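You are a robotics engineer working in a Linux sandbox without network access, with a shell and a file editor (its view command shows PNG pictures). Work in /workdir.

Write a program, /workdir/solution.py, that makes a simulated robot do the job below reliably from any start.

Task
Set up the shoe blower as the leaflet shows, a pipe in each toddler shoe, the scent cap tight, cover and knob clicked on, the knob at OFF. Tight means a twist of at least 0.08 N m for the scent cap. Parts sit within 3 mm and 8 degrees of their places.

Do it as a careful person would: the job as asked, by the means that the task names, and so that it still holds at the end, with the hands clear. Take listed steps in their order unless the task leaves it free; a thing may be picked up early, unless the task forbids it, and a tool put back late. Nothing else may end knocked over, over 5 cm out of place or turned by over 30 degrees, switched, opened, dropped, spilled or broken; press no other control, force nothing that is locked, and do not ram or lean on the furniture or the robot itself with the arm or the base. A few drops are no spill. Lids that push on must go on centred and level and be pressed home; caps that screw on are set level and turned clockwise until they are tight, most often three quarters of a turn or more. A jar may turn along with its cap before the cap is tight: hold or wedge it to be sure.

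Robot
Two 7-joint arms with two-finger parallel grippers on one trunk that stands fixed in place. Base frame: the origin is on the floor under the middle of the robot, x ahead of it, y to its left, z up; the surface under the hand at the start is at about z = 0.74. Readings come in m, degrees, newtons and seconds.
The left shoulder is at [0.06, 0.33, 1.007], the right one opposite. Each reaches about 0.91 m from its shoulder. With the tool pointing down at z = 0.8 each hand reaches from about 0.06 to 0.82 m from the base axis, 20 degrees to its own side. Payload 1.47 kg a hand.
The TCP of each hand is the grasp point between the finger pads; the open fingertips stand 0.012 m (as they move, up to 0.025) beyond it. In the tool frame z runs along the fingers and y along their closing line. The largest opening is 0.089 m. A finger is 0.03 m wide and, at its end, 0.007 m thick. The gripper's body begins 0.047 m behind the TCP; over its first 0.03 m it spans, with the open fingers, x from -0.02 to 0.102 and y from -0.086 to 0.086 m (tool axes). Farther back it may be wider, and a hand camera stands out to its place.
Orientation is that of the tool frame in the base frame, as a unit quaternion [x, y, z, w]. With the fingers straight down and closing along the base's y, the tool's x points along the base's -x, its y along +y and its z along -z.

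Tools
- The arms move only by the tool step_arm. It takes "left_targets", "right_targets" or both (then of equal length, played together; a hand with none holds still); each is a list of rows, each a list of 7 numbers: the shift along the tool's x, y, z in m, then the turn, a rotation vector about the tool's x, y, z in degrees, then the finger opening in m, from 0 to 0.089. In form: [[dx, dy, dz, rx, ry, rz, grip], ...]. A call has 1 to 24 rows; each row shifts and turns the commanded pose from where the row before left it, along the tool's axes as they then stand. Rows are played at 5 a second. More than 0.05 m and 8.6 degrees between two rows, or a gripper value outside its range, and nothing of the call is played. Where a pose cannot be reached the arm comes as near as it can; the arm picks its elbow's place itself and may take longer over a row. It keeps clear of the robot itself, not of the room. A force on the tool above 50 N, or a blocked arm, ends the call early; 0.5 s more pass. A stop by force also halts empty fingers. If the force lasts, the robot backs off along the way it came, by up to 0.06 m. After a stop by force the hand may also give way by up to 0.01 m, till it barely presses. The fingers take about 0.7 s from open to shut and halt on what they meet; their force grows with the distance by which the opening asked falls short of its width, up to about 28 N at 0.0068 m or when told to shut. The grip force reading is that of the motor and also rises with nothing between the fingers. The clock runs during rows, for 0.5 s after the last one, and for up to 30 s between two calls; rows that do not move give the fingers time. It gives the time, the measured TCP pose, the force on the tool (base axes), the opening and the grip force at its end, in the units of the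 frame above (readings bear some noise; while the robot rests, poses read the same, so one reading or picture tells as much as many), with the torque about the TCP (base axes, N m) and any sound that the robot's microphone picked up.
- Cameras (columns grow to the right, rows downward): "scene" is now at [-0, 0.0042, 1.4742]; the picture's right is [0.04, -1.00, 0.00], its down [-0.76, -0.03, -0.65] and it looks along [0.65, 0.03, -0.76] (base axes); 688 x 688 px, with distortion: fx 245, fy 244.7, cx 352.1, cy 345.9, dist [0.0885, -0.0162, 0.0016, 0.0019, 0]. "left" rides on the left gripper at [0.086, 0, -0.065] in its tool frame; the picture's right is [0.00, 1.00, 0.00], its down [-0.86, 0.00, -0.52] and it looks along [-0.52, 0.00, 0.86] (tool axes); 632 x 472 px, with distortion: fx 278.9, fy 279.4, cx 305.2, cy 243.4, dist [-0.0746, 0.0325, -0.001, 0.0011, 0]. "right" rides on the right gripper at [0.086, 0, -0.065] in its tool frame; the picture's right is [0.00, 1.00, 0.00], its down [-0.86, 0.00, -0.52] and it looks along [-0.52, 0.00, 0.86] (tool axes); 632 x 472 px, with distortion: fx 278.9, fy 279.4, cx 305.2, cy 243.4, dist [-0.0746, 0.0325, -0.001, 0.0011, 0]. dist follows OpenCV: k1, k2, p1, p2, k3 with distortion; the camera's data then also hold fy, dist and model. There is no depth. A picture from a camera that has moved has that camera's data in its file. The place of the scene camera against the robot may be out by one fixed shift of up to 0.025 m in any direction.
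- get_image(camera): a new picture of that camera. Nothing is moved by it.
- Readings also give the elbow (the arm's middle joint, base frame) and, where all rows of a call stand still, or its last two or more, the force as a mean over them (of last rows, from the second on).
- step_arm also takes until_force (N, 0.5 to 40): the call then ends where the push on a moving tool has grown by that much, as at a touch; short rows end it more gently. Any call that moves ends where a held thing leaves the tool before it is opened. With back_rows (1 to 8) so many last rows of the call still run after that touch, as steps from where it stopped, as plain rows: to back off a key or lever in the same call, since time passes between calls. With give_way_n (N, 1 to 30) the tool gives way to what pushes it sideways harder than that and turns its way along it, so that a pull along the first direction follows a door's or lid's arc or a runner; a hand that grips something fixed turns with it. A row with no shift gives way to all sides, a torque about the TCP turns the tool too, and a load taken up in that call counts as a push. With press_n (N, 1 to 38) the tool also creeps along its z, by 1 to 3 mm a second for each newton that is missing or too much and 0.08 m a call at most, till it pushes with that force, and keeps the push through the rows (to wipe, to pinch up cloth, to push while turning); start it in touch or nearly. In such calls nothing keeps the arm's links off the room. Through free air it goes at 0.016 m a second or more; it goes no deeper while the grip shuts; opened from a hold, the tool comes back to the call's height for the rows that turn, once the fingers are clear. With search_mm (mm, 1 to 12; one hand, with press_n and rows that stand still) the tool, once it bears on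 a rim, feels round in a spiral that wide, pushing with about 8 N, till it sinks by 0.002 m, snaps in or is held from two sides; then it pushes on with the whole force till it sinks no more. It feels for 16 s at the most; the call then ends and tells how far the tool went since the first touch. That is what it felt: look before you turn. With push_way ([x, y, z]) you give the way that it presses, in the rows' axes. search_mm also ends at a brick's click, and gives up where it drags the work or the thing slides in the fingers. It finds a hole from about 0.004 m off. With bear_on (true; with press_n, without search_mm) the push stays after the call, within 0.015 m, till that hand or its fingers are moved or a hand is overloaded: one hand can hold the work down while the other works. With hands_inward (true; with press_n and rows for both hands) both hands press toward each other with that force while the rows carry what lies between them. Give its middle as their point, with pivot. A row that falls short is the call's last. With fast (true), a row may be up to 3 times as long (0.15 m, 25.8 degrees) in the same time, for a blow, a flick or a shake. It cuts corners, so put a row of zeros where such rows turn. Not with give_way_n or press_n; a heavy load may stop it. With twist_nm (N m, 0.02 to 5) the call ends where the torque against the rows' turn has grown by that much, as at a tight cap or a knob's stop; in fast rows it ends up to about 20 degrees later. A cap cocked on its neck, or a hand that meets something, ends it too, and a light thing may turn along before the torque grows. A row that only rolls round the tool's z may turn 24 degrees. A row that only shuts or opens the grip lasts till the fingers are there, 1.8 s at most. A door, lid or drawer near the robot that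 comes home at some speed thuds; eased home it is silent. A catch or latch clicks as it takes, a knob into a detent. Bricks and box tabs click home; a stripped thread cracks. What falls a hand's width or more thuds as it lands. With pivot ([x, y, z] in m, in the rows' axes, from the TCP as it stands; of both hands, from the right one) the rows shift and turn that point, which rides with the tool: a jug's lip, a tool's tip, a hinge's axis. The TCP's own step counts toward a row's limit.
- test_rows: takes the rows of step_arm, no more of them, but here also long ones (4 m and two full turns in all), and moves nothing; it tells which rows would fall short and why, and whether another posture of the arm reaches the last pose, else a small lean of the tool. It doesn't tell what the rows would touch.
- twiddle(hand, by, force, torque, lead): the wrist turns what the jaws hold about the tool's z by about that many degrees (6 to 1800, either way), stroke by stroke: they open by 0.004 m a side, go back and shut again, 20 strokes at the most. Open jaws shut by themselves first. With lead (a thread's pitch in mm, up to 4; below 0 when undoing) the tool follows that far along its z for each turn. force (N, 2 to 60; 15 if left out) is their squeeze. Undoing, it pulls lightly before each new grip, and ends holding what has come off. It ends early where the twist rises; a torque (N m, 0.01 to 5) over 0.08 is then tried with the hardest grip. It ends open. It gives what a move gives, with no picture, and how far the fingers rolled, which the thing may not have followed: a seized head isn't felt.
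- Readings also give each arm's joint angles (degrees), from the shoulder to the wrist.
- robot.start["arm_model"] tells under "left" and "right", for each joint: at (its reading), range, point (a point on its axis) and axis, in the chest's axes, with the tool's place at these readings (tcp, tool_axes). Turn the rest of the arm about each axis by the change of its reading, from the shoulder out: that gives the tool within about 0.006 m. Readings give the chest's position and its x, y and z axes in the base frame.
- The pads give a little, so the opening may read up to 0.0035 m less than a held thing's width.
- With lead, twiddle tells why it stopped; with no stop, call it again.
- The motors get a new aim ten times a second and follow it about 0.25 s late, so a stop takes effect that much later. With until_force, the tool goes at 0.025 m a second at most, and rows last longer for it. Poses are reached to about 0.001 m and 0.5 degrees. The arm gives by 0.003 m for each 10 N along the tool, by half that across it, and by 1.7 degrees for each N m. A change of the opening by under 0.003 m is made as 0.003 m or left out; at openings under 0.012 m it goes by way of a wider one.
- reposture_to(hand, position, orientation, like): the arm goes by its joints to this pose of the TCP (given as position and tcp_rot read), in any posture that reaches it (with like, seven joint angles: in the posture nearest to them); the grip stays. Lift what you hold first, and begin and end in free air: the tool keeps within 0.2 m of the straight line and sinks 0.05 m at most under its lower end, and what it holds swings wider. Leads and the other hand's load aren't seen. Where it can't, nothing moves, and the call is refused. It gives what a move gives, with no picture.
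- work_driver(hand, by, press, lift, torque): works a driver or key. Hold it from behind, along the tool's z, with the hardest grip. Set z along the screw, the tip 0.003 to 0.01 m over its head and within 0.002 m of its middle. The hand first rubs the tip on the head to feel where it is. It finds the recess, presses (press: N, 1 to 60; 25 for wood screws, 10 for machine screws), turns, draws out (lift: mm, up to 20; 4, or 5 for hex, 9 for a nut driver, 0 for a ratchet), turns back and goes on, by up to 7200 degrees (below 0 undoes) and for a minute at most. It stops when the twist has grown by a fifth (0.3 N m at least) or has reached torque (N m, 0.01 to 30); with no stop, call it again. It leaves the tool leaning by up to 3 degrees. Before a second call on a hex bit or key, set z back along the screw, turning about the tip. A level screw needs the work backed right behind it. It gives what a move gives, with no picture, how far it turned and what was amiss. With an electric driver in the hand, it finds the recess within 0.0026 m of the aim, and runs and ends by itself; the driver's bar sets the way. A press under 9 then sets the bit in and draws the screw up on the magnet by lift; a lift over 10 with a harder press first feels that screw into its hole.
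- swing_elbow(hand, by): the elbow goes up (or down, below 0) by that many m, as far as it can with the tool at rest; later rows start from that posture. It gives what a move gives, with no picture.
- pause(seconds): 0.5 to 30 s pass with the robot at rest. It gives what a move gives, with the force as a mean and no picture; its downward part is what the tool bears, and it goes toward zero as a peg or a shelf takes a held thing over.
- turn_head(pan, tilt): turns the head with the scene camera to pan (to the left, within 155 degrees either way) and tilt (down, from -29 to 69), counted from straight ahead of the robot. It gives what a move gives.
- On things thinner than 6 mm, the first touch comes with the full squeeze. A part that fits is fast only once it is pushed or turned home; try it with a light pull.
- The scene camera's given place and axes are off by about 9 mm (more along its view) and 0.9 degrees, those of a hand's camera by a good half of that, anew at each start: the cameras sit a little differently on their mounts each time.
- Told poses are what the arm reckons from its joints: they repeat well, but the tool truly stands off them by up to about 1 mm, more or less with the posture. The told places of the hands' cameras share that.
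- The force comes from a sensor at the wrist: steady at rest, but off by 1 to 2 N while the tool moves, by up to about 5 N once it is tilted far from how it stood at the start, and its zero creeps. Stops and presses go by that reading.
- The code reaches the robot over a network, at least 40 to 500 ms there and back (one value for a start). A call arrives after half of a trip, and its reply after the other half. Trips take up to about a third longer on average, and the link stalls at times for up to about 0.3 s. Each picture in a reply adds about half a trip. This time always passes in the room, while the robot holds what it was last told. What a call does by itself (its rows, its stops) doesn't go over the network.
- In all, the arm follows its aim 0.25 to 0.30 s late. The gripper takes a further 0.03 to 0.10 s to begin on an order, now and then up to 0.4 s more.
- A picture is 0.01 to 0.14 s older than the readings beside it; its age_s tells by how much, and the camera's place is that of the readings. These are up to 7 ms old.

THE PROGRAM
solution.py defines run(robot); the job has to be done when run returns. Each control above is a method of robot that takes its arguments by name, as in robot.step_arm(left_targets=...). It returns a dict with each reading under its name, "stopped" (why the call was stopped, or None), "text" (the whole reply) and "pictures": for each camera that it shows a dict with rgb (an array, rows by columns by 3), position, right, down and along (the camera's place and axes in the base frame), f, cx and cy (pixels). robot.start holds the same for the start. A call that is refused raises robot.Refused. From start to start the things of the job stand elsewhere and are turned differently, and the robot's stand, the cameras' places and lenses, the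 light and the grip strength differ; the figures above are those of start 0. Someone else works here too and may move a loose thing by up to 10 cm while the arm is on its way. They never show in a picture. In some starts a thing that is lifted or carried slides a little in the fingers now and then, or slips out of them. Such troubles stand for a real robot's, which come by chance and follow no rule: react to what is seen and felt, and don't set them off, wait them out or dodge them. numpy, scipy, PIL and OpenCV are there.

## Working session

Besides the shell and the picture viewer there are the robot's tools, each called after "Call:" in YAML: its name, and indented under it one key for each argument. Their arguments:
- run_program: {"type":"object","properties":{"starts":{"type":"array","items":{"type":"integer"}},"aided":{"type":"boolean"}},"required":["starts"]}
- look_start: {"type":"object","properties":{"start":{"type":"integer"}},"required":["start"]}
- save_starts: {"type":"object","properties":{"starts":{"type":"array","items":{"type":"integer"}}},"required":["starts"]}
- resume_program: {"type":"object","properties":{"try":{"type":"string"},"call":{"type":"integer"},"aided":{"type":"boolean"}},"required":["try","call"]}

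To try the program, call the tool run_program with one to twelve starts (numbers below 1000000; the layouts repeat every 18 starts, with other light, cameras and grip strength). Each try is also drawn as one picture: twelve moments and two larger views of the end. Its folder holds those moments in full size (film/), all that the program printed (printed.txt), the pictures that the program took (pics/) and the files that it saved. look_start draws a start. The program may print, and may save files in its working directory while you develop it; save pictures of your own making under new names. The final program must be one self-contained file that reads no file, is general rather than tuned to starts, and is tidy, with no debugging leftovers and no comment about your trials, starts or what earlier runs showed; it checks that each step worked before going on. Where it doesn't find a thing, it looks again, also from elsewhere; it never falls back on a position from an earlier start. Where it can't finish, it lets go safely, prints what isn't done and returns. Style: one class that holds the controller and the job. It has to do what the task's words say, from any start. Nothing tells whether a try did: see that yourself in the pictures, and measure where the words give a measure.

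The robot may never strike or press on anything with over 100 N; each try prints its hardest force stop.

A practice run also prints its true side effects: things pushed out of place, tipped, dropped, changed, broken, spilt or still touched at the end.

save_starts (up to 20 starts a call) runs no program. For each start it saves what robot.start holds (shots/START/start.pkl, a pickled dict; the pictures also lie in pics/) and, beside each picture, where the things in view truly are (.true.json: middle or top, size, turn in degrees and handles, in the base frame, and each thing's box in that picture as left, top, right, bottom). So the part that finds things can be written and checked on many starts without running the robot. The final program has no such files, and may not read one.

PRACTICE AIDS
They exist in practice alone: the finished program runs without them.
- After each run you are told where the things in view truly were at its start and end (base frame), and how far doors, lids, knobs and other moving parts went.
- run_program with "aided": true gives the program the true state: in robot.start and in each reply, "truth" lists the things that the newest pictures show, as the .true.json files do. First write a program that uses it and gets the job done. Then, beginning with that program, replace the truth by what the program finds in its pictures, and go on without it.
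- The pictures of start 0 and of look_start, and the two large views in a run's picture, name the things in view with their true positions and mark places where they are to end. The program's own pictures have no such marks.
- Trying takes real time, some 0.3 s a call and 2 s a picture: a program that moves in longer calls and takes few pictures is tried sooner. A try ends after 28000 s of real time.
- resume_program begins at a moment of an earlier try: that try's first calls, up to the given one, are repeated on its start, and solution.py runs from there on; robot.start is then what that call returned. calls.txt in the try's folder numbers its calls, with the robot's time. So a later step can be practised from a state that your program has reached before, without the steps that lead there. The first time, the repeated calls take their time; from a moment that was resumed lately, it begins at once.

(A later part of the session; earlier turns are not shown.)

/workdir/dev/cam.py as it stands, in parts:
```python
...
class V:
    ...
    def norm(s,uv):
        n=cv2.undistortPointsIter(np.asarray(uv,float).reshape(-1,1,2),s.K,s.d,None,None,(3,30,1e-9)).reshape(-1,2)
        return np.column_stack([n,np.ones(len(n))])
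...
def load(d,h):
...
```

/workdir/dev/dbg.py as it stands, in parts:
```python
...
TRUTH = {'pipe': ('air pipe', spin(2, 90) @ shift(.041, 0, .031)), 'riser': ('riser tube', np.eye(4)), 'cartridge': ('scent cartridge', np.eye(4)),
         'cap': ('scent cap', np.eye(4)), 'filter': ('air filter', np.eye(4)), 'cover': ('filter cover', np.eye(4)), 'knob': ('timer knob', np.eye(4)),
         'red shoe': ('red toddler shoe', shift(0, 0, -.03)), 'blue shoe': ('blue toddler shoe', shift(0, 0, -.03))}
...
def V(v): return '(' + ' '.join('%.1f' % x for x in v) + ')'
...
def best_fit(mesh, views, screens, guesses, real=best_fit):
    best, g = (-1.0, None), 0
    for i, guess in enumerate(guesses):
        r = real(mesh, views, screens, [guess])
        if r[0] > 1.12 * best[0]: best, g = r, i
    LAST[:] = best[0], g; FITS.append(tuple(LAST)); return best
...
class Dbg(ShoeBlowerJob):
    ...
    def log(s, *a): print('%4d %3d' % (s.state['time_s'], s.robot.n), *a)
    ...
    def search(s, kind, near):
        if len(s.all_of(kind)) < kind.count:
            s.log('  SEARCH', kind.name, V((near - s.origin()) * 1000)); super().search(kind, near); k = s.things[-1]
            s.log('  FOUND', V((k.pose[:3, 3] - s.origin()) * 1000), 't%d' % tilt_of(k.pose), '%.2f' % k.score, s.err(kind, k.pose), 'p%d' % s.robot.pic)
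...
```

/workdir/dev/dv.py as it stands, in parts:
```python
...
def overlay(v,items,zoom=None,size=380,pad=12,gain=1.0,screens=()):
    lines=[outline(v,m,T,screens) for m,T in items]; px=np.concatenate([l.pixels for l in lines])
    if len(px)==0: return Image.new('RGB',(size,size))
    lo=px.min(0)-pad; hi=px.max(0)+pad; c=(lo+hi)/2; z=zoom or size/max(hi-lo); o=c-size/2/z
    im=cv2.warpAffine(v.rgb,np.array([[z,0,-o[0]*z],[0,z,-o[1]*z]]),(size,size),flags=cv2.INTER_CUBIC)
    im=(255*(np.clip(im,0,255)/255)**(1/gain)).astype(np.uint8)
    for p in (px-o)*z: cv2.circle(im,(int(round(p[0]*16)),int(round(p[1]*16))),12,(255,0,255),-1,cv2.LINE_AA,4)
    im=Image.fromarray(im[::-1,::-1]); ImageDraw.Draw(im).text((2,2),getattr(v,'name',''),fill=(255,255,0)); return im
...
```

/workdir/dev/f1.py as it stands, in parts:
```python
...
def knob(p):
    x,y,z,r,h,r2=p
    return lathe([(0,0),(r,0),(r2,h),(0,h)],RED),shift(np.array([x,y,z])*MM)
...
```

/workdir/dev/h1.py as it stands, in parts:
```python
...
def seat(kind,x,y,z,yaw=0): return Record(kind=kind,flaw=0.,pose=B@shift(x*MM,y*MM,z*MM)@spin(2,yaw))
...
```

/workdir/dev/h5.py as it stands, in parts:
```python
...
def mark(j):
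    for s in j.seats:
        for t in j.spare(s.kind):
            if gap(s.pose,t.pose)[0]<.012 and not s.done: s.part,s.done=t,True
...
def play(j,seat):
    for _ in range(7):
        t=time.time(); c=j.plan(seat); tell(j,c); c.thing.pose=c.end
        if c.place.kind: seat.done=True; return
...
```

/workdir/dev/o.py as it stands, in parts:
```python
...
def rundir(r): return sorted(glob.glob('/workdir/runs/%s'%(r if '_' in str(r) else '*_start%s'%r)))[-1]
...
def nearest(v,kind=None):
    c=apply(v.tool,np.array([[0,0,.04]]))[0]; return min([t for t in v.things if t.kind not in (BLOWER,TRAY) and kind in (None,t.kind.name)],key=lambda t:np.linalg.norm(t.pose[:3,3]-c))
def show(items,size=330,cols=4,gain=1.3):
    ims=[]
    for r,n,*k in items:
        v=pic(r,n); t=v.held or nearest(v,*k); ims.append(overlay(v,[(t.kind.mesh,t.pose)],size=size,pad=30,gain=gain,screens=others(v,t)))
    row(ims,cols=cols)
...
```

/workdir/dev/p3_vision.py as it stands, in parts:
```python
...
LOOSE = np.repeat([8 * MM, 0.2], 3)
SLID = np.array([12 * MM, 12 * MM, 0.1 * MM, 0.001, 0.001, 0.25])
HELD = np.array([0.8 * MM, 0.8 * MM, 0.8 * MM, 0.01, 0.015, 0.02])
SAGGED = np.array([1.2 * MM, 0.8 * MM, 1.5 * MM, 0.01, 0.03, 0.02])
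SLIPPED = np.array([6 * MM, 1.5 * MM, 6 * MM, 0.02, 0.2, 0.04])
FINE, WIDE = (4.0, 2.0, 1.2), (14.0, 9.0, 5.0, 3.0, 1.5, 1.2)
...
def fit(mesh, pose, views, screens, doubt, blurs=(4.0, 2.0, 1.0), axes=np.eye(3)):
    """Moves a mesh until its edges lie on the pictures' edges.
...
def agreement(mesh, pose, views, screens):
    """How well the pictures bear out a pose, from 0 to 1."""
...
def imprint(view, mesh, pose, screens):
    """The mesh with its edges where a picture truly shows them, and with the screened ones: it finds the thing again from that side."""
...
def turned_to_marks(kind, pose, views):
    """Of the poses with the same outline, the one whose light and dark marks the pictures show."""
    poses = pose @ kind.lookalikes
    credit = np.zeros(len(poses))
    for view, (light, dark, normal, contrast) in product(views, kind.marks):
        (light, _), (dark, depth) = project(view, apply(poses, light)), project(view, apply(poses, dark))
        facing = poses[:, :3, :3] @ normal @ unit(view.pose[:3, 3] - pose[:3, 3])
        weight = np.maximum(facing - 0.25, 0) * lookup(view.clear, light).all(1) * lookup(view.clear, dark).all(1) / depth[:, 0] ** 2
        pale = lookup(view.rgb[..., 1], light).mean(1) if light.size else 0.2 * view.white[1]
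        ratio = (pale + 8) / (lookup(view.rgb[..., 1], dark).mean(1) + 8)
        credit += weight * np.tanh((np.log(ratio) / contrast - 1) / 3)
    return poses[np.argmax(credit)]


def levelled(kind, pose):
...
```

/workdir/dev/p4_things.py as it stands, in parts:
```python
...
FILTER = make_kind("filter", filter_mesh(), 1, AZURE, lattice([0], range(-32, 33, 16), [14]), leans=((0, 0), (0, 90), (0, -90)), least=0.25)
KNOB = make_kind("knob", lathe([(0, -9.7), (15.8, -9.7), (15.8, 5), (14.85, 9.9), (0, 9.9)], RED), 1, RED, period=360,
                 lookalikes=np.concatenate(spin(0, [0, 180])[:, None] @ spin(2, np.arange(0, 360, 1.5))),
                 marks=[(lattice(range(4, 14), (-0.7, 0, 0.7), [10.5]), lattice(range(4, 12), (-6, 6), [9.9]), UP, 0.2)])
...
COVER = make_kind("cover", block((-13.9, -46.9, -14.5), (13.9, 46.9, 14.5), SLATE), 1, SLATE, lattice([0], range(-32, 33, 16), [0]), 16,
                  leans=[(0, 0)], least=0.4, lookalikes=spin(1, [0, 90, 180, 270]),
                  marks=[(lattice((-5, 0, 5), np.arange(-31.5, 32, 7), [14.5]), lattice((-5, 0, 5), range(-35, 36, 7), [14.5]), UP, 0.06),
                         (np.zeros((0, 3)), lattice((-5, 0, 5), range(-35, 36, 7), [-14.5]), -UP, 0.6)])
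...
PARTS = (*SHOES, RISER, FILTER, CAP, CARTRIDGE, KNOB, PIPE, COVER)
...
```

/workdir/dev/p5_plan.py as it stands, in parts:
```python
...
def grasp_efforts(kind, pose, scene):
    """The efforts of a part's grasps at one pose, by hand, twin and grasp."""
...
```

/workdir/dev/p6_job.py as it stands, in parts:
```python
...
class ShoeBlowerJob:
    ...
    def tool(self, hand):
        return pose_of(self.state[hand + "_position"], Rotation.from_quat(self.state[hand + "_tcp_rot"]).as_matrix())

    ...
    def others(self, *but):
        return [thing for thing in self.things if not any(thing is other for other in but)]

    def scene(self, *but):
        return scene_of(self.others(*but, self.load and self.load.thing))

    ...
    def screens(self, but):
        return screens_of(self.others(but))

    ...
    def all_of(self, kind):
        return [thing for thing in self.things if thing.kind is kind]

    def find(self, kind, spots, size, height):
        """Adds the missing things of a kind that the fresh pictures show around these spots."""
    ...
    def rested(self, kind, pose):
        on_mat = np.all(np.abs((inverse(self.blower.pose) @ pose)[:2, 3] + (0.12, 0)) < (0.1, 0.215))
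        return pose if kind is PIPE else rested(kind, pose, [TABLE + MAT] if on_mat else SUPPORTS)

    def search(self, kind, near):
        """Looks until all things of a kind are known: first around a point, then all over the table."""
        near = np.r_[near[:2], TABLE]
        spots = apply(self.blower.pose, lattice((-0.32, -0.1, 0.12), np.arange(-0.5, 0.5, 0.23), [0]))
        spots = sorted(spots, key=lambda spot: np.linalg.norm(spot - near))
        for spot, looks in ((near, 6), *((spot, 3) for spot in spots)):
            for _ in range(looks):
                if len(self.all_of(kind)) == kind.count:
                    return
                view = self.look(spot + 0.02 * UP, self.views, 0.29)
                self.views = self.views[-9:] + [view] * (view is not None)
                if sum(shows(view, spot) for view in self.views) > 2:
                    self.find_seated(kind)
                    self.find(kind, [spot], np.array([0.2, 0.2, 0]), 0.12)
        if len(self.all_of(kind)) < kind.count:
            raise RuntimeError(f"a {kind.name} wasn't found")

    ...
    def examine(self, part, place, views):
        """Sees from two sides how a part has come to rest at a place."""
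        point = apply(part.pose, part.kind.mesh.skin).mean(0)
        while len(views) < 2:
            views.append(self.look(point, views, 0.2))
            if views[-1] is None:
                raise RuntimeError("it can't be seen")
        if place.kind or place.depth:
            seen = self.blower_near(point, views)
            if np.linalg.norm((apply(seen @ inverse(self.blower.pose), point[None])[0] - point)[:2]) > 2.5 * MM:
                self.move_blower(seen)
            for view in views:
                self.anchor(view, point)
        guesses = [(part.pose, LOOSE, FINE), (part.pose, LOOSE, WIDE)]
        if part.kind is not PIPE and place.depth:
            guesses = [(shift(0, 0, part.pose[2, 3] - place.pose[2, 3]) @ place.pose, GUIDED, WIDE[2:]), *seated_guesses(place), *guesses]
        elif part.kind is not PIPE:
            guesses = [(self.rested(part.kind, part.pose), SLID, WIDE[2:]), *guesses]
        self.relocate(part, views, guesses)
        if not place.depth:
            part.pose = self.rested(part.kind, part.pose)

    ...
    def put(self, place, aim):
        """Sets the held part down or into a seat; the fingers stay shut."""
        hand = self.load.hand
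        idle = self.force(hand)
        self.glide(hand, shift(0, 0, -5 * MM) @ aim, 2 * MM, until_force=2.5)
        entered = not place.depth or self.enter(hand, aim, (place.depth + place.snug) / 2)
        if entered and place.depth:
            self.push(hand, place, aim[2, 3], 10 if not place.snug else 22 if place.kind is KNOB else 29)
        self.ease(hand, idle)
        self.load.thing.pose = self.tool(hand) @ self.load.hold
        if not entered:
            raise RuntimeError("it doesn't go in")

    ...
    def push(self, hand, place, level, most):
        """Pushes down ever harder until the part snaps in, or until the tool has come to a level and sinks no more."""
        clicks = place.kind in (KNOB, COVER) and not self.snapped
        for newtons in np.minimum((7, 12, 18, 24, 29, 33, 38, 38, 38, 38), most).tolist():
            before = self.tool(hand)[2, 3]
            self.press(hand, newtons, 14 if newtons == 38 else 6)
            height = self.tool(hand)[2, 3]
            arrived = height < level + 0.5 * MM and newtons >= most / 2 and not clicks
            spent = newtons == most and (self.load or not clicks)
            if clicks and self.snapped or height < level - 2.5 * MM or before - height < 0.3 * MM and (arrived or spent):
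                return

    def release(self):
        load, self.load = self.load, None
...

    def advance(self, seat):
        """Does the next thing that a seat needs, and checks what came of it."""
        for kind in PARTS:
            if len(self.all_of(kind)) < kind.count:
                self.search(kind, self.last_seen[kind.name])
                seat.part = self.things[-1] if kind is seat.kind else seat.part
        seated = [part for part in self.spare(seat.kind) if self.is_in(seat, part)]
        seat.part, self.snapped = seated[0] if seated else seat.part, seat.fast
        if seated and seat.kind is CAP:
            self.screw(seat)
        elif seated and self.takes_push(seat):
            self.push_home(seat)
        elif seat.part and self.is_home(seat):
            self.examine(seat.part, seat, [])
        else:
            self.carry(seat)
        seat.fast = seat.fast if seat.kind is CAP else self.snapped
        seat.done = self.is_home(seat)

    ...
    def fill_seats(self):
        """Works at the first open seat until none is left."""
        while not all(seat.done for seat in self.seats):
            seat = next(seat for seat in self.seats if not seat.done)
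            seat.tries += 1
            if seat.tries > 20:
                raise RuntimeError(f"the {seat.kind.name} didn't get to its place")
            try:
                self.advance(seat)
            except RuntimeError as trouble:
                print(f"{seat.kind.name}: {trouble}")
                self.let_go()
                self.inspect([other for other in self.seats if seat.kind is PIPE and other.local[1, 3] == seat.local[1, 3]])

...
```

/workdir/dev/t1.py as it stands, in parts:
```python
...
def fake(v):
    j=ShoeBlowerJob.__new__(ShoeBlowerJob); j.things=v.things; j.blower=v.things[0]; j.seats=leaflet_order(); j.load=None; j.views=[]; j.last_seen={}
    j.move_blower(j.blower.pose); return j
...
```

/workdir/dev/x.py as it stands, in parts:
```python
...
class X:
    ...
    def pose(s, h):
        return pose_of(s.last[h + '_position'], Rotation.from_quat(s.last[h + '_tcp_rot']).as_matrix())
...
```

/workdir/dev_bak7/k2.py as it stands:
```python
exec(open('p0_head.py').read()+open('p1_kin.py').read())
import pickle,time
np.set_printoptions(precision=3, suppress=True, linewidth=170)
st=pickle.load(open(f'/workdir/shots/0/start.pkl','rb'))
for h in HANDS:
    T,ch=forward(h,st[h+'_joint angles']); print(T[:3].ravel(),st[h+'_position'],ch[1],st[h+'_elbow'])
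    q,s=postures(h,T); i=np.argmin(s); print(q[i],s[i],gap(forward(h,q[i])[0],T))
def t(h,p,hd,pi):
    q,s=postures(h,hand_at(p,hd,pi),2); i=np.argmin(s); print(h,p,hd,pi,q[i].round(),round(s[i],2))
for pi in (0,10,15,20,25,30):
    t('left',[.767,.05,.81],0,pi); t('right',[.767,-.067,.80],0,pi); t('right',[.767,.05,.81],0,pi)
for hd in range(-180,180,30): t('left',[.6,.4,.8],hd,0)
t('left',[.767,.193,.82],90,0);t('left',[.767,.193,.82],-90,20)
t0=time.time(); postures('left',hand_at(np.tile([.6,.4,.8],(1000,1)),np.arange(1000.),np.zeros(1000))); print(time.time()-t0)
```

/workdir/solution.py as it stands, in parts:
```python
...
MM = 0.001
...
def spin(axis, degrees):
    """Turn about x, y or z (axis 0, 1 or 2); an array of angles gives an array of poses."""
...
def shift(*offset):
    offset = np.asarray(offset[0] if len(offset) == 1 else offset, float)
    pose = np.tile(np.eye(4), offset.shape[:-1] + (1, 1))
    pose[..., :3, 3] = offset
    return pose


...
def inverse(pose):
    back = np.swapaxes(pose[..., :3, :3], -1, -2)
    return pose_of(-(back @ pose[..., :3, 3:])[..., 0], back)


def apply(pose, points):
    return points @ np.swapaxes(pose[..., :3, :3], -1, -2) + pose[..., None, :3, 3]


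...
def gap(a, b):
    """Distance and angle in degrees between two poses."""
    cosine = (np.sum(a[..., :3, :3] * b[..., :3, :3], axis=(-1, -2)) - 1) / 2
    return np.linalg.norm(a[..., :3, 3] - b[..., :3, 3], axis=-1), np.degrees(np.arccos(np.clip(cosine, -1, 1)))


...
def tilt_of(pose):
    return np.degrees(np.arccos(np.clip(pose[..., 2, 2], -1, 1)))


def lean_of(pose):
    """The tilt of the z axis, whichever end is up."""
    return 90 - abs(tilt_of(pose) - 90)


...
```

```bash
cd /workdir; export OMP_NUM_THREADS=1; cat > dev/q1.py <<'EOF'
exec(open('/workdir/dev/o.py').read().split("if __name__=='__main__'")[0])
d=rundir(91)
for n in range(80,175):
    p=pickle.load(open(d+'/p%03d.pkl'%n,'rb'))
    c=[k for k in p['truth'] if k['name']=='scent cap']
    if c: print(n,p['camera'],V(np.array(p['position'])*1e3),c[0]['centre'],c[0]['tilt'],c[0].get('box'))
EOF
python3 dev/q1.py; cat dev/t1.py | head -20
cat > dev/q2.py <<'EOF'
import glob,re,numpy as np
for f in sorted(glob.glob('/workdir/runs/02[012]*/moves.txt')):
    L=open(f).read().split('\n'); out=[]; p0=None
    for l in L:
        m=re.search(r"step \w \{'press_n': (\d+)\} \(([-\d. ]+)\)",l)
        if m:
            p=np.array(m[2].split(),float); n=int(m[1])
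            if n in(3,4) or p0 is None: p0=p if n in (3,4) else prev; mx=0; i=l.split()[0]
            mx=max(mx,np.linalg.norm((p-p0)[:2])); last=n
        else:
            if p0 is not None and mx>2: out.append('%s:%.1f@%d(%d,%d)'%(i,mx,last,p0[0],p0[1]))
            p0=None
            m=re.search(r"\(([-\d. ]+)\) F",l)
            if m: prev=np.array(m[1].split(),float)
    print(f.split('/')[-2],' '.join(out))
EOF
python3 dev/q2.py
```

```text
80 left (568.0 53.2 964.2) [0.715, -0.917, 0.76] 90 None
81 left (307.1 6.6 964.1) [0.715, -0.917, 0.76] 90 None
82 right (567.5 -303.6 964.9) [0.715, -0.917, 0.76] 90 None
83 right (306.7 -258.0 964.9) [0.715, -0.917, 0.76] 90 None
84 right (670.0 -125.8 964.3) [0.715, -0.917, 0.76] 90 None
85 right (361.9 -304.0 965.1) [0.715, -0.917, 0.76] 90 None
86 right (664.2 -380.3 964.8) [0.715, -0.917, 0.76] 90 None
87 right (663.9 -23.9 965.0) [0.715, -0.917, 0.76] 90 None
88 right (597.7 -405.2 964.7) [0.715, -0.917, 0.76] 90 None
89 right (135.6 -202.0 964.8) [0.715, -0.917, 0.76] 90 None
90 right (183.8 -70.8 964.8) [0.715, -0.917, 0.76] 90 None
91 right (238.3 -380.7 964.2) [0.715, -0.917, 0.76] 90 None
92 left (597.9 230.7 964.3) [0.715, -0.917, 0.76] 90 None
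93 left (459.1 206.1 963.9) [0.715, -0.917, 0.76] 90 None
94 left (719.0 160.4 964.5) [0.715, -0.917, 0.76] 90 None
95 left (184.3 160.0 964.0) [0.715, -0.917, 0.76] 90 None
96 left (148.7 98.4 964.4) [0.715, -0.917, 0.76] 90 None
97 left (499.4 -104.5 964.4) [0.715, -0.917, 0.76] 90 None
98 right (711.8 -432.2 1008.4) [0.715, -0.917, 0.76] 90 None
99 right (526.1 -635.0 964.8) [0.715, -0.917, 0.76] 90 None
100 right (404.0 -300.0 964.5) [0.715, -0.917, 0.76] 90 None
101 right (624.0 -70.5 965.0) [0.715, -0.917, 0.76] 90 None
102 right (624.0 -70.5 965.0) [0.715, -0.917, 0.76] 90 None
103 right (624.0 -70.5 965.0) [0.715, -0.917, 0.76] 90 None
104 right (148.2 -503.3 964.5) [0.715, -0.917, 0.76] 90 None
105 right (184.1 -299.8 964.0) [0.715, -0.917, 0.76] 90 None
106 right (306.2 -634.8 964.7) [0.715, -0.917, 0.76] 90 None
107 right (624.1 -104.7 964.7) [0.715, -0.917, 0.76] 90 None
108 left (679.0 206.6 965.0) [0.715, -0.917, 0.76] 90 None
109 left (679.0 206.6 965.0) [0.715, -0.917, 0.76] 90 None
110 left (459.2 436.2 964.9) [0.715, -0.917, 0.76] 90 None
111 left (526.4 55.9 964.4) [0.715, -0.917, 0.76] 90 None
112 left (719.8 390.6 964.3) [0.715, -0.917, 0.76] 90 None
113 left (147.7 187.8 965.0) [0.715, -0.917, 0.76] 90 None
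114 left (238.5 436.8 964.3) [0.715, -0.917, 0.76] 90 None
115 left (305.7 55.6 964.5) [0.715, -0.917, 0.76] 90 None
116 right (624.4 -565.0 964.8) [0.715, -0.917, 0.76] 90 None
117 right (588.5 -361.7 965.1) [0.715, -0.917, 0.76] 90 None
118 right (624.2 -564.3 964.5) [0.715, -0.917, 0.76] 90 None
119 left (678.7 80.2 964.2) [0.715, -0.917, 0.76] 90 None
120 left (678.9 436.4 964.4) [0.715, -0.917, 0.76] 90 None
121 left (678.9 436.4 964.3) [0.715, -0.917, 0.76] 90 None
122 left (636.8 618.8 1008.2) [0.715, -0.917, 0.76] 90 None
123 left (367.8 558.1 964.5) [0.715, -0.917, 0.76] 90 None
124 left (676.5 584.5 1008.6) [0.715, -0.917, 0.76] 90 None
125 left (149.3 559.1 964.2) [0.715, -0.917, 0.76] 90 None
126 left (306.4 285.5 964.5) [0.715, -0.917, 0.76] 90 None
127 left (444.3 310.1 964.2) [0.715, -0.917, 0.76] 90 None
128 left (678.8 310.4 965.4) [0.715, -0.917, 0.76] 90 None
129 left (678.9 310.4 965.4) [0.715, -0.917, 0.76] 90 None
130 left (678.9 310.4 965.4) [0.715, -0.917, 0.76] 90 None
131 left (307.4 7.0 965.1) [0.715, -0.917, 0.76] 90 None
132 left (623.6 7.2 965.0) [0.715, -0.917, 0.76] 90 None
133 right (500.2 -328.8 964.0) [0.715, -0.917, 0.76] 90 None
134 right (307.1 -258.3 964.7) [0.715, -0.917, 0.76] 90 None
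135 right (657.6 -196.2 964.7) [0.715, -0.917, 0.76] 90 None
136 right (429.3 77.0 964.6) [0.715, -0.917, 0.76] 90 None
137 right (664.9 -380.5 964.5) [0.715, -0.917, 0.76] 90 None
138 right (597.6 -405.1 964.6) [0.715, -0.917, 0.76] 90 None
139 right (664.5 -23.9 964.2) [0.715, -0.917, 0.76] 90 None
140 right (135.6 -202.4 964.6) [0.715, -0.917, 0.76] 90 None
141 right (184.1 -335.2 964.5) [0.715, -0.917, 0.76] 90 None
142 right (239.0 -24.6 964.6) [0.715, -0.917, 0.76] 90 None
143 left (665.2 206.2 965.4) [0.715, -0.917, 0.76] 90 None
144 left (665.2 206.2 965.4) [0.715, -0.917, 0.76] 90 None
145 left (459.0 206.8 964.9) [0.715, -0.917, 0.76] 90 None
146 left (183.8 160.3 964.7) [0.715, -0.917, 0.76] 90 None
147 left (148.8 99.1 965.0) [0.715, -0.917, 0.76] 90 None
148 left (499.3 -104.4 965.3) [0.715, -0.917, 0.76] 90 None
149 right (664.8 -609.6 964.1) [0.715, -0.917, 0.76] 90 None
150 right (677.1 -336.2 1008.4) [0.715, -0.917, 0.76] 90 None
151 right (368.1 -361.5 963.9) [0.715, -0.917, 0.76] 90 None
152 right (623.7 -70.2 964.4) [0.715, -0.917, 0.76] 90 None
153 right (623.8 -70.2 964.4) [0.715, -0.917, 0.76] 90 None
154 right (678.5 -380.6 964.8) [0.715, -0.917, 0.76] 90 None
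155 right (184.0 -564.9 964.3) [0.715, -0.917, 0.76] 90 None
156 right (239.3 -254.2 964.9) [0.715, -0.917, 0.76] 90 None
157 right (305.5 -635.6 964.1) [0.715, -0.917, 0.76] 90 None
158 left (679.6 207.1 964.3) [0.715, -0.917, 0.76] 90 None
159 left (588.3 -42.1 964.9) [0.715, -0.917, 0.76] 90 None
160 left (679.2 206.5 964.6) [0.715, -0.917, 0.76] 90 None
161 left (458.4 436.3 964.6) [0.715, -0.917, 0.76] 90 None
162 left (526.8 56.1 964.7) [0.715, -0.917, 0.76] 90 None
163 left (719.7 391.1 964.6) [0.715, -0.917, 0.76] 90 None
164 left (148.3 188.4 964.5) [0.715, -0.917, 0.76] 90 None
165 left (239.0 436.6 964.3) [0.715, -0.917, 0.76] 90 None
166 left (306.6 55.6 964.3) [0.715, -0.917, 0.76] 90 None
167 right (624.2 -564.9 963.9) [0.715, -0.917, 0.76] 90 None
168 right (588.3 -361.9 964.4) [0.715, -0.917, 0.76] 90 None
169 right (624.2 -564.7 964.8) [0.715, -0.917, 0.76] 90 None
170 left (679.4 79.9 963.8) [0.715, -0.917, 0.76] 90 None
171 left (678.9 436.8 964.4) [0.715, -0.917, 0.76] 90 None
172 left (678.9 436.8 964.4) [0.715, -0.917, 0.76] 90 None
173 left (636.2 618.8 1007.7) [0.715, -0.917, 0.76] 90 None
174 left (368.9 558.5 964.4) [0.715, -0.917, 0.76] 90 None
# offline examine on saved pictures: t1.py RUN
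exec(open('/workdir/dev/o.py').read().split("if __name__")[0])
import re
def fake(v):
    j=ShoeBlowerJob.__new__(ShoeBlowerJob); j.things=v.things; j.blower=v.things[0]; j.seats=leaflet_order(); j.load=None; j.views=[]; j.last_seen={}
    j.move_blower(j.blower.pose); return j
if __name__=='__main__':
  for r in sys.argv[1:]:
    L=open(rundir(r)+'/log.txt').read().split('\n')
    for a,b in zip(L,L[1:]):
        m=re.search(r'fit exam p(\d+)',a); k=re.search(r'HOME ([a-z ]+) ',b)
        if not m or not k: continue
        n=int(m[1]); vs=[pic(r,n-1),pic(r,n)]; v=vs[1]; j=fake(v); kind=KIND[k[1].strip()]
        pairs=[(gap(s.pose,t.pose)[0],i,ii) for i,s in enumerate(j.seats) if s.kind is kind for ii,t in enumerate(j.things) if t.kind is kind and shows(v,t.pose[:3,3])]
        if kind.count>1: pairs=[(np.linalg.norm(project(v,j.things[ii].pose[:3,3])[0]-v.centre)+1e3*d,i,ii) for d,i,ii in pairs]
        _,i,ii=min(pairs); seat,part=j.seats[i],j.things[ii]; b0=j.blower.pose
        try: j.examine(part,seat,vs); e=''
        except RuntimeError as x: e=str(x)
        d=Record(robot=Record(truth=v.truth)); mf=j.misfit(seat,part)
        print(r,n,kind.name,'%.2f g%d'%tuple(LAST),'mis %.1f %.1f %.1f'%(mf[0]*1e3,mf[1]*1e3,mf[2]),Dbg.err(d,kind,part.pose),'B',V((j.blower.pose-b0)[:3,3]*1e3) if j.blower.pose is not b0 else '',e)
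020_start55 77:3.0@29(56,-40) 135:12.5@29(61,-20) 815:2.6@38(64,-24)
020_start56 
020_start57 1168:2.7@10(-40,-57)
020_start63 
020_start64 195:3.2@38(61,115) 279:6.6@18(52,-139) 341:2.0@22(41,-139) 503:6.1@18(55,-134) 1465:2.5@10(-53,37)
020_start71 
021_start76 143:6.2@38(62,115)
021_start77 
021_start78 
021_start80 
021_start84 187:6.8@38(64,115)
021_start88 184:2.6@38(64,116)
022_start104 
022_start91 358:2.7@38(64,115)
022_start92 
022_start93 
022_start97 274:17.2@29(61,125)
022_start99 
```

```bash
cd /workdir; export OMP_NUM_THREADS=1; python3 dev/o.py s 97:38 97:39 97:41:filter 97:42:filter 97:44:filter 97:45:filter 99:54:knob 99:57:knob; grep -n "" runs/022_start97/log.txt | sed -n '/287 189 PLAN/,/340 235   NOTHOME/p' | cut -c1-140; cat dev/c2.py
```

```text
41: 287 189 PLAN filter L 10.5 w79 (-55.1 -151.9 12.8) l32>3 h3 -> station (-300.0 -119.3 22.4) l58>-150 h30 cpu0
42: 300 195     fit pick p35 0.32 g0 (1.0 0.6 0.0) 0.1 T(1.7 1.0 -0.2) t90/90
43: 302 198     fit pick p36 0.35 g0 (0.1 0.1 0.0) 0.1 T(1.8 1.1 -0.2) t90/90
44: 318 212     SLIP held p38 (0.0 -0.6 7.7) (-0.3 14.1 -0.8) T(-4.8 -2.1 -1.8) t14/179
45: 323 217     fit held p39 (0.2 0.2 -0.2) (-0.1 0.0 -0.1) T(-3.6 -1.8 -2.4) t0/165
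46: 327 222     fit held p40 (-0.1 -0.1 -0.3) (-0.1 -0.0 -0.2) T(-3.9 -1.9 -3.0) t0/165
47: 330 226     ! step {'until_force': 2.5} the force on the tool changed by as much as w 
48: 331 226   put (0.5 -0.3 -0.6) 0.1
49: 340 235     fit exam p42 0.27 g2 (6.9 4.1 1.6) 9.0 
50: 340 235   NOTHOME filter 428.4 -44.0 30.4
# coverage: c2.py RUN kinds N : drop a part at random and see whether the planner gets it home
exec(open('/workdir/dev/h5.py').read().split("if __name__=='__main__':\n    v=pic")[0])
import io, contextlib
RESTS={'cartridge':[UPRIGHT,LYING],'filter':[UPRIGHT,LYING],'knob':[UPRIGHT,LYING,spin(0,180)],'cap':[UPRIGHT,LYING,spin(0,180)],'cover':list(spin(1,[0,90,180,270])),
       'riser':[UPRIGHT,LYING],'pipe':[spin(0,90),spin(0,-90)],'red shoe':[UPRIGHT,spin(0,95),spin(0,-95)],'blue shoe':[UPRIGHT,spin(0,95),spin(0,-95)]}
rng=np.random.default_rng(int(sys.argv[4]) if len(sys.argv)>4 else 0)
for idx in eval(sys.argv[2]):
  for ri,R in enumerate(RESTS[leaflet_order()[idx].kind.name]):
    res=[]
    for trial in range(int(sys.argv[3])):
        j=fake(pic(sys.argv[1],11))
        for s in j.seats[:idx]:
            s.part=j.spare(s.kind)[0]; s.part.pose=s.pose@s.settling; s.done=True
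        seat=j.seats[idx]; t=j.spare(seat.kind)[0]; seat.part=t; a=t.pose[:3,3].copy(); sc=j.scene(t)
        for _ in range(300):
            p=a+rng.random()*(seat.pose[:3,3]-a)+rng.normal(size=3)*.06; x,y,_=apply(inverse(j.blower.pose),p[None])[0]
            P=shift(p[0],p[1],0)@spin(2,rng.random()*360)@R@spin(2,rng.random()*360*(t.kind is KNOB))
            h=6*MM if -.212<x<-.028 and abs(y)<.212 else 8*MM if abs(y)>.24 and -.2<x<.1 else 0
            P[2,3]+=TABLE+h-apply(P,t.kind.hull)[:,2].min(); pts=apply(P,t.kind.mesh.skin)
            if x<.09 and sc.tree.query(pts[pts[:,2]>TABLE+.012])[0].min()>3*MM and not(-.03<x<.09 and abs(y)<.21): break
        t.pose=P; buf=io.StringIO(); t0=time.time()
        with contextlib.redirect_stdout(buf):
            try: play(j,seat)
            except RuntimeError as e: pass
        n=buf.getvalue().count('\n'); res.append('%s%d'%('' if seat.done else 'FAIL(%d,%d)'%(x*1e3,y*1e3),n))
    print(seat.kind.name,ri,*res,flush=True)Traceback (most recent call last):
  File "/workdir/dev/o.py", line 30, in <module>
    (full if sys.argv[1]=='f' else show)([(a.split(':')[0],int(a.split(':')[1]),*a.split(':')[2:]) for a in sys.argv[2:]])
    ~~~~~~~~~~~~~~~~~~~~~~~~~~~~~~~~~~~~^^^^^^^^^^^^^^^^^^^^^^^^^^^^^^^^^^^^^^^^^^^^^^^^^^^^^^^^^^^^^^^^^^^^^^^^^^^^^^^^^^
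  File "/workdir/dev/o.py", line 19, in show
    v=pic(r,n); t=v.held or nearest(v,*k); ims.append(overlay(v,[(t.kind.mesh,t.pose)],size=size,pad=30,gain=gain,screens=others(v,t)))
                            ~~~~~~~^^^^^^
  File "/workdir/dev/o.py", line 15, in nearest
    c=apply(v.tool,np.array([[0,0,.04]]))[0]; return min([t for t in v.things if t.kind not in (BLOWER,TRAY) and kind in (None,t.kind.name)],key=lambda t:np.linalg.norm(t.pose[:3,3]-c))
                                                     ~~~^^^^^^^^^^^^^^^^^^^^^^^^^^^^^^^^^^^^^^^^^^^^^^^^^^^^^^^^^^^^^^^^^^^^^^^^^^^^^^^^^^^^^^^^^^^^^^^^^^^^^^^^^^^^^^^^^^^^^^^^^^^^^^^^^
ValueError: min() iterable argument is empty
```

View /workdir/v/a.png

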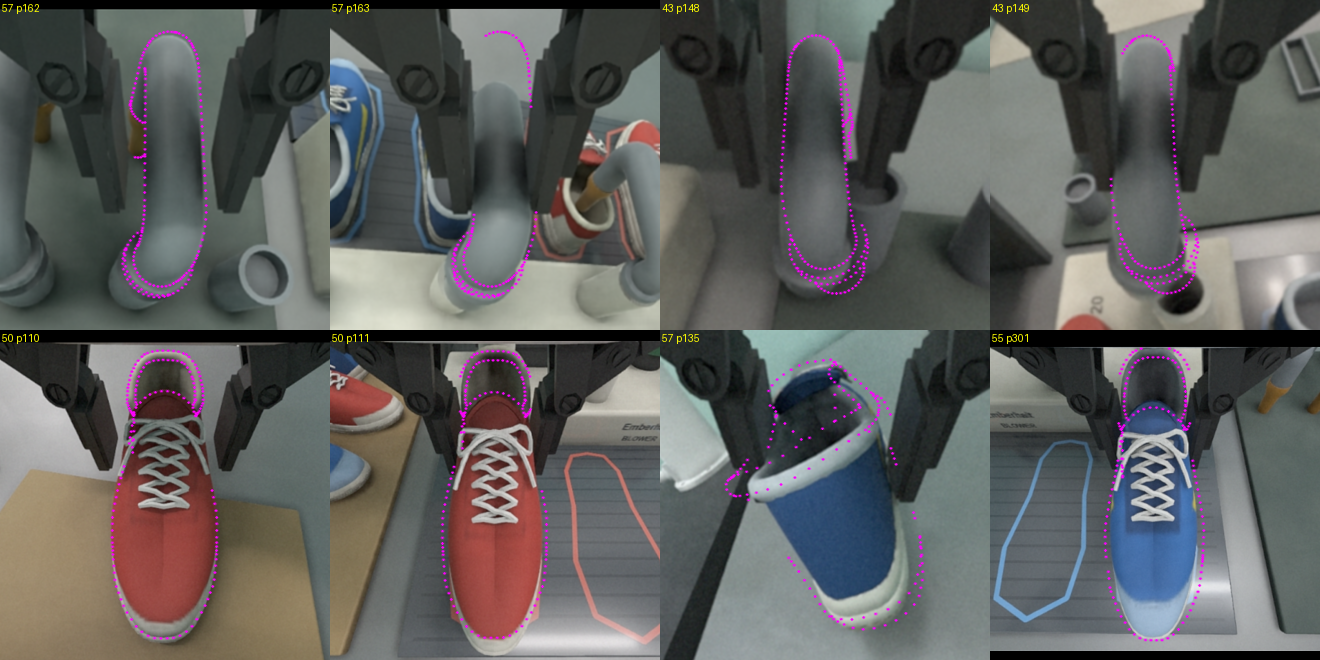

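```bash
cd /workdir; export OMP_NUM_THREADS=1; cat > dev/q3.py <<'EOF'
exec(open('/workdir/dev/h5.py').read().split("if __name__=='__main__':\n    v=pic")[0])
ims=[]
for n in (37,38,41,42,43,45):
    v=pic(97,n); t=v.held or nearest(v,'filter'); ims.append(overlay(v,[(t.kind.mesh,t.pose)],size=330,pad=30,gain=1.3,screens=others(v,t)))
    print(n,[ (k['centre'],k['tilt']) for k in v.truth if k['name']=='air filter'], V(t.pose[:3,3]*1e3), tilt_of(t.pose))
vs=[pic(99,n) for n in (55,56,57)]; j=fake(vs[-1]); j.views=vs; j.find(KNOB,[j.blower.pose[:3,3]+(-.127,-.197,0)],np.array([.1,.1,0]),.05); t=j.things[-1]
pickle.dump(t.pose,open('/tmp/knob.pkl','wb'))
for v in vs[:2]: ims.append(overlay(v,[(t.kind.mesh,t.pose)],size=330,pad=50,gain=1.3))
row(ims,cols=4); print(inverse(j.blower.pose)@t.pose*1)
e=grasp_efforts(KNOB,t.pose,j.scene(t)); print([(s,g,round(e[s,0,g],1)) for s,_,g in np.argwhere(np.isfinite(e))][:40], len(KNOB.grasps))
for k in j.things: print(k.kind.name,V(apply(inverse(j.blower.pose),k.pose[None,:3,3])[0]*1e3),end='; ')
EOF
python3 dev/q3.py
```

```text
37 [([0.607, -0.033, 0.753], 90)] (608.8 -31.9 752.8) 90.00956998345798
38 [([0.362, -0.002, 0.8], 179)] (362.7 -0.3 802.2) 0.18752827522134116
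41 [] (363.2 -0.3 761.8) 0.13017195370340312
42 [] (363.2 -0.3 761.8) 0.13017195370340312
43 [] (370.1 3.8 763.4) 9.098088690432185
45 [] (371.9 4.8 763.3) 9.092859834733158
[[ 0.5 -0.2  0.9 -0.1]
 [-0.9 -0.1  0.5 -0.2]
 [-0.  -1.  -0.3  0. ]
 [ 0.   0.   0.   1. ]]
[(np.int64(0), np.int64(222), np.float64(0.2)), (np.int64(0), np.int64(223), np.float64(0.2)), (np.int64(0), np.int64(224), np.float64(2.6)), (np.int64(0), np.int64(225), np.float64(1.8)), (np.int64(0), np.int64(258), np.float64(0.2)), (np.int64(0), np.int64(270), np.float64(0.2)), (np.int64(0), np.int64(271), np.float64(0.0)), (np.int64(0), np.int64(273), np.float64(2.2)), (np.int64(1), np.int64(220), np.float64(2.4)), (np.int64(1), np.int64(221), np.float64(1.5)), (np.int64(1), np.int64(222), np.float64(0.6)), (np.int64(1), np.int64(223), np.float64(0.4)), (np.int64(1), np.int64(224), np.float64(3.2)), (np.int64(1), np.int64(225), np.float64(1.9)), (np.int64(1), np.int64(258), np.float64(0.0)), (np.int64(1), np.int64(269), np.float64(6.5)), (np.int64(1), np.int64(270), np.float64(0.9)), (np.int64(1), np.int64(271), np.float64(0.8)), (np.int64(1), np.int64(273), np.float64(2.3))] 288
blower (0.0 0.0 0.0); red shoe (36.4 431.8 8.8); red shoe (-166.0 334.0 8.0); blue shoe (140.2 419.8 8.0); blue shoe (-75.7 341.6 8.0); riser (-59.0 -272.7 33.0); riser (-59.0 -330.7 33.0); riser (-59.2 -446.3 33.0); riser (-59.1 -388.4 33.0); cap (-221.6 -310.0 21.8); pipe (88.3 -446.0 79.8); pipe (88.1 -388.0 79.9); pipe (88.1 -272.1 79.5); pipe (88.2 -330.1 79.9); cover (-224.7 -428.8 22.4); tray (87.5 -272.0 0.0); cartridge (62.1 -20.6 66.0); filter (62.2 124.4 67.6); knob (-128.6 -197.3 22.7); 
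```

View /workdir/v/a.png

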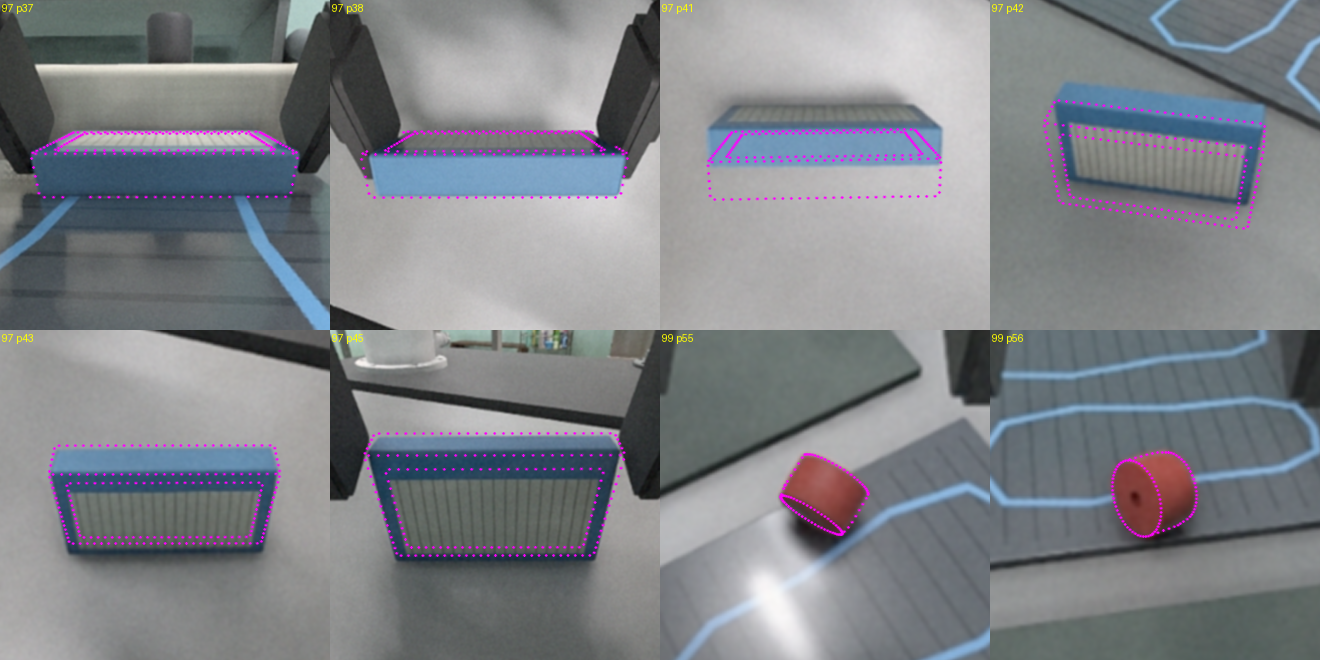

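```bash
cd /workdir; export OMP_NUM_THREADS=1; cat > dev/q4.py <<'EOF'
exec(open('/workdir/dev/h5.py').read().split("if __name__=='__main__':\n    v=pic")[0])
vs=[pic(97,n) for n in (41,42)]; j=fake(vs[1]); t=nearest(vs[1],'filter'); P=j.rested(FILTER,t.pose)
for g in [(P,SLID,WIDE[2:]),(P,SLID,WIDE),(P,LOOSE,FINE),(P,LOOSE,WIDE)]+[(shift(*d,0)@P,SLID,WIDE[2:]) for d in ((.01,0),(-.01,0),(0,.01),(0,-.01))]:
    s,p=best_fit(FILTER.mesh,vs,j.screens(t),[g]); print('%.2f'%s,V(p[:3,3]*1e3),'%.1f'%tilt_of(p))
# the false slip
a,v=pic(97,37),pic(97,38); t=nearest(a,'filter'); E=imprint(a,FILTER.mesh,t.pose,others(a,t)); held=v.held.pose
guesses = [(held, HELD, FINE), *[(shift(0, 0, -sag * MM) @ held, SAGGED, FINE) for sag in (4, 8, 12)], (held, SLIPPED, WIDE)]
for pose,doubt,blurs in guesses:
    p=fit(E,pose,[v],[],doubt,blurs,v.tool[:3,:3]); print('%.2f'%agreement(E,p,[v],[]),V((p-held)[:3,3]*1e3),'%.1f'%gap(p,held)[1])
print('%.2f'%agreement(E,held,[v],[]))
EOF
python3 dev/q4.py; cat dev/k2.py | head -30
```

```text
0.10 (367.0 2.7 762.5) 0.0
0.40 (373.0 5.5 762.3) 0.0
0.16 (364.9 1.9 768.8) 0.9
0.41 (373.3 5.6 761.9) 1.1
0.40 (373.0 5.5 762.3) 0.0
0.07 (349.5 -5.5 762.4) 0.0
0.41 (373.0 5.5 762.3) 0.0
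0.10 (366.2 -3.6 762.4) 0.0
0.28 (-0.6 0.7 -0.7) 0.7
0.31 (-0.6 -0.9 -4.1) 0.5
0.31 (-0.6 -0.9 -4.4) 0.4
0.19 (-1.6 -1.0 -9.8) 0.7
0.48 (-5.4 -3.8 -4.0) 14.1
0.23
import pickle,numpy as np
np.set_printoptions(precision=2,suppress=True,linewidth=200)
D=pickle.load(open('/tmp/k1a.pkl','rb'))+pickle.load(open('/tmp/k1b.pkl','rb'))
def size(d,i):
    e=d['err'][i]
    if e is None: return np.linalg.norm(d['move'][i])+d['angle'][i]/4
    return np.linalg.norm(e[:3])+abs(e[3])/4
def old(d): s=d['score']; return 4 if s[4]>1.12*s[0] else 0
def new(a,b,c,e):
    def f(d):
        m=np.array(d['move']); odd=np.linalg.norm(np.c_[m[:,:2],np.maximum(m[:,2],0)],axis=1)
        pen=1+np.array(d['angle'])/a+odd/b+np.maximum(-m[:,2],0)/c+e*(np.arange(5)>0)
        return int(np.argmax(np.array(d['score'])/pen))
    return f
if __name__=='__main__':
    def rep(n,f): x=np.array([size(d,f(d)) for d in D]); print(n,len(x),'mean %.2f'%x.mean(),[(x>t).sum() for t in (3,4,6,9)])
    rep('g0',lambda d:0); rep('old',old); rep('best',lambda d:min(range(5),key=lambda i:size(d,i)))
    for p in [(25,15,60,0),(25,15,60,.1),(15,10,60,.1),(15,10,30,.1),(40,25,60,.1),(25,8,40,.05),(12,20,100,.15)]: rep(p,new(*p))
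    f=new(25,15,60,.1)
    for d in D:
        i=f(d); b=min(range(5),key=lambda i:size(d,i))
        if size(d,i)>4.5 or i: print(d['name'][-12:],d['kind'][:6],'i',i,'b',b,np.array(d['score']),d['move'][i].round(0),'%.0f'%d['angle'][i],'err %.1f best %.1f'%(size(d,i),size(d,b)))
```

```bash
cd /workdir; python3 - <<'EOF'
p='dev/p6_job.py'; s=open(p).read()
def rep(a,b):
    global s
    assert s.count(a)==1,a
    s=s.replace(a,b)
rep('''            guesses = [(self.rested(part.kind, part.pose), SLID, WIDE[2:]), *guesses]
''','''            guesses = [*[(self.rested(part.kind, part.pose), SLID, blurs) for blurs in (WIDE[2:], WIDE)], *guesses]
''')
rep('''            self.push(hand, place, aim[2, 3], 10 if not place.snug else 22 if place.kind is KNOB else 29)
''','''            entered = self.push(hand, place, aim[2, 3], 10 if not place.snug else 22 if place.kind is KNOB else 29)
''')
rep('''        """Pushes down ever harder until the part snaps in, or until the tool has come to a level and sinks no more."""
        clicks = place.kind in (KNOB, COVER) and not self.snapped
''','''        """Pushes down ever harder until the part snaps in, or until the tool has come to a level and sinks no more.

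        Tells whether a held part has stayed on its seat's axis.
        """
        first, clicks = self.tool(hand), place.kind in (KNOB, COVER) and not self.snapped
''')
rep('''            height = self.tool(hand)[2, 3]
            arrived =''','''            if self.load and np.linalg.norm((self.tool(hand) - first)[:2, 3]) > 3.5 * MM:
                return False
            height = self.tool(hand)[2, 3]
            arrived =''')
rep('''before - height < 0.3 * MM and (arrived or spent):
                return
''','''before - height < 0.3 * MM and (arrived or spent):
                break
        return True
''')
rep('''        """Looks until all things of a kind are known: first around a point, then all over the table."""''',
    '''        """Looks until all things of a kind are known: first around a point, then all over the table, and all that twice."""''')
rep('''        for spot, looks in ((near, 6), *((spot, 3) for spot in spots)):''','''        for spot, looks in 2 * ((near, 6), *((spot, 3) for spot in spots)):''')
rep('''    def advance(self, seat):
        """Does the next thing that a seat needs, and checks what came of it."""
        for kind in PARTS:
            if len(self.all_of(kind)) < kind.count:
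                self.search(kind, self.last_seen[kind.name])
                seat.part = self.things[-1] if kind is seat.kind else seat.part
''','''    def regain(self, seat):
        """Seeks whatever has been lost; a part of the seat's kind is then the one that it gets."""
        for kind in PARTS:
            if len(self.all_of(kind)) < kind.count:
                self.search(kind, self.last_seen[kind.name])
                seat.part = self.things[-1] if kind is seat.kind else seat.part

    def advance(self, seat):
        """Does the next thing that a seat needs, and checks what came of it."""
''')
rep('''didn't get to its place")
            try:
''','''didn't get to its place")
            self.regain(seat)
            try:
''')
open(p,'w').write(s)
p='dev/p3_vision.py'; s=open(p).read()
rep('''        credit += weight * np.tanh((np.log(ratio) / contrast - 1) / 3)
    return poses[np.argmax(credit)]
''','''        credit += weight * np.tanh((np.log(ratio) / contrast - 1) / 3)
    best = poses[np.argmax(credit)]
    return best @ spin(2, np.degrees(np.arctan2(-best[2, 1], -best[2, 0]))) if kind.rolls and lean_of(best) > 45 else best
''')
rep('''    """Of the poses with the same outline, the one whose light and dark marks the pictures show."""
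''','''    """Of the poses with the same outline, the one whose light and dark marks the pictures show.

    A part that lies and may roll counts as having its x axis down; its turn is read once it stands again.
    """
''')
s=s.replace("if kind.rolls and lean_of(best) > 45","if kind is KNOB and lean_of(best) > 45").replace("A part that lies and may roll counts as having its x axis down; its turn is read once it stands again.","A knob on its side counts as having its mark down; its turn is read once it stands again.")
open(p,'w').write(s)
EOF
export OMP_NUM_THREADS=1; cat > dev/q5.py <<'EOF'
exec(open('/workdir/dev/h5.py').read().split("if __name__=='__main__':\n    v=pic")[0])
vs=[pic(99,n) for n in (55,56,57)]; j=fake(vs[-1]); mark(j); j.views=vs; j.find(KNOB,[j.blower.pose[:3,3]+(-.127,-.197,0)],np.array([.1,.1,0]),.05); t=j.things[-1]
print(t.pose); play(j,j.seats[2])
EOF
python3 dev/q5.py
sed -e 's/t.pose=P; buf/P=turned_to_marks(KNOB,P,[]) if t.kind is KNOB else P; t.pose=P; buf/' dev/c2.py > dev/c5.py; timeout 500 python3 dev/c5.py 99 '[2]' 10
```

```text
[[-0.2 -0.5  0.9  0.5]
 [-0.1  0.9  0.5 -0.1]
 [-1.   0.  -0.3  0.8]
 [ 0.   0.   0.   1. ]]
   knob l 14.1 w31 (-128.2 -197.6 22.7) l4>-151 h28 -> station (-300.0 -68.4 15.8) t90 l10>-29 h-30
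   knob l 8.9 w31 (-300.0 -68.4 15.8) l37>149 h150 -> seat (62.3 -139.9 55.4) t0 l52>0 h-179
knob 0 FAIL(47,-256)7 2 2 2 1 1 2 1 1 FAIL(15,-248)7
knob 1 3 2 1 2 2 1 1 3 2 2
```

```bash
cd /workdir; export OMP_NUM_THREADS=1; sed -e "s/'knob':\[UPRIGHT,LYING,spin(0,180)\]/'knob':[spin(0,180)]/; s/res.append(\(.*\))$/res.append(\1); print(res[-1],'(%d,%d) %.0fs'%(x*1e3,y*1e3,time.time()-t0),flush=True)/" dev/c5.py > dev/c6.py; timeout 280 python3 dev/c6.py 99 '[2]' 12 3
```

```text
3 (-257,-288) 16s
FAIL(-108,-276)0 (-108,-276) 37s
3 (-234,-211) 17s
FAIL(-22,-264)0 (-22,-264) 34s
3 (-118,-408) 20s
FAIL(-48,-237)0 (-48,-237) 38s
3 (-130,-276) 20s
3 (-56,-193) 16s
FAIL(-43,-236)0 (-43,-236) 36s
FAIL(-16,-295)0 (-16,-295) 37s
```

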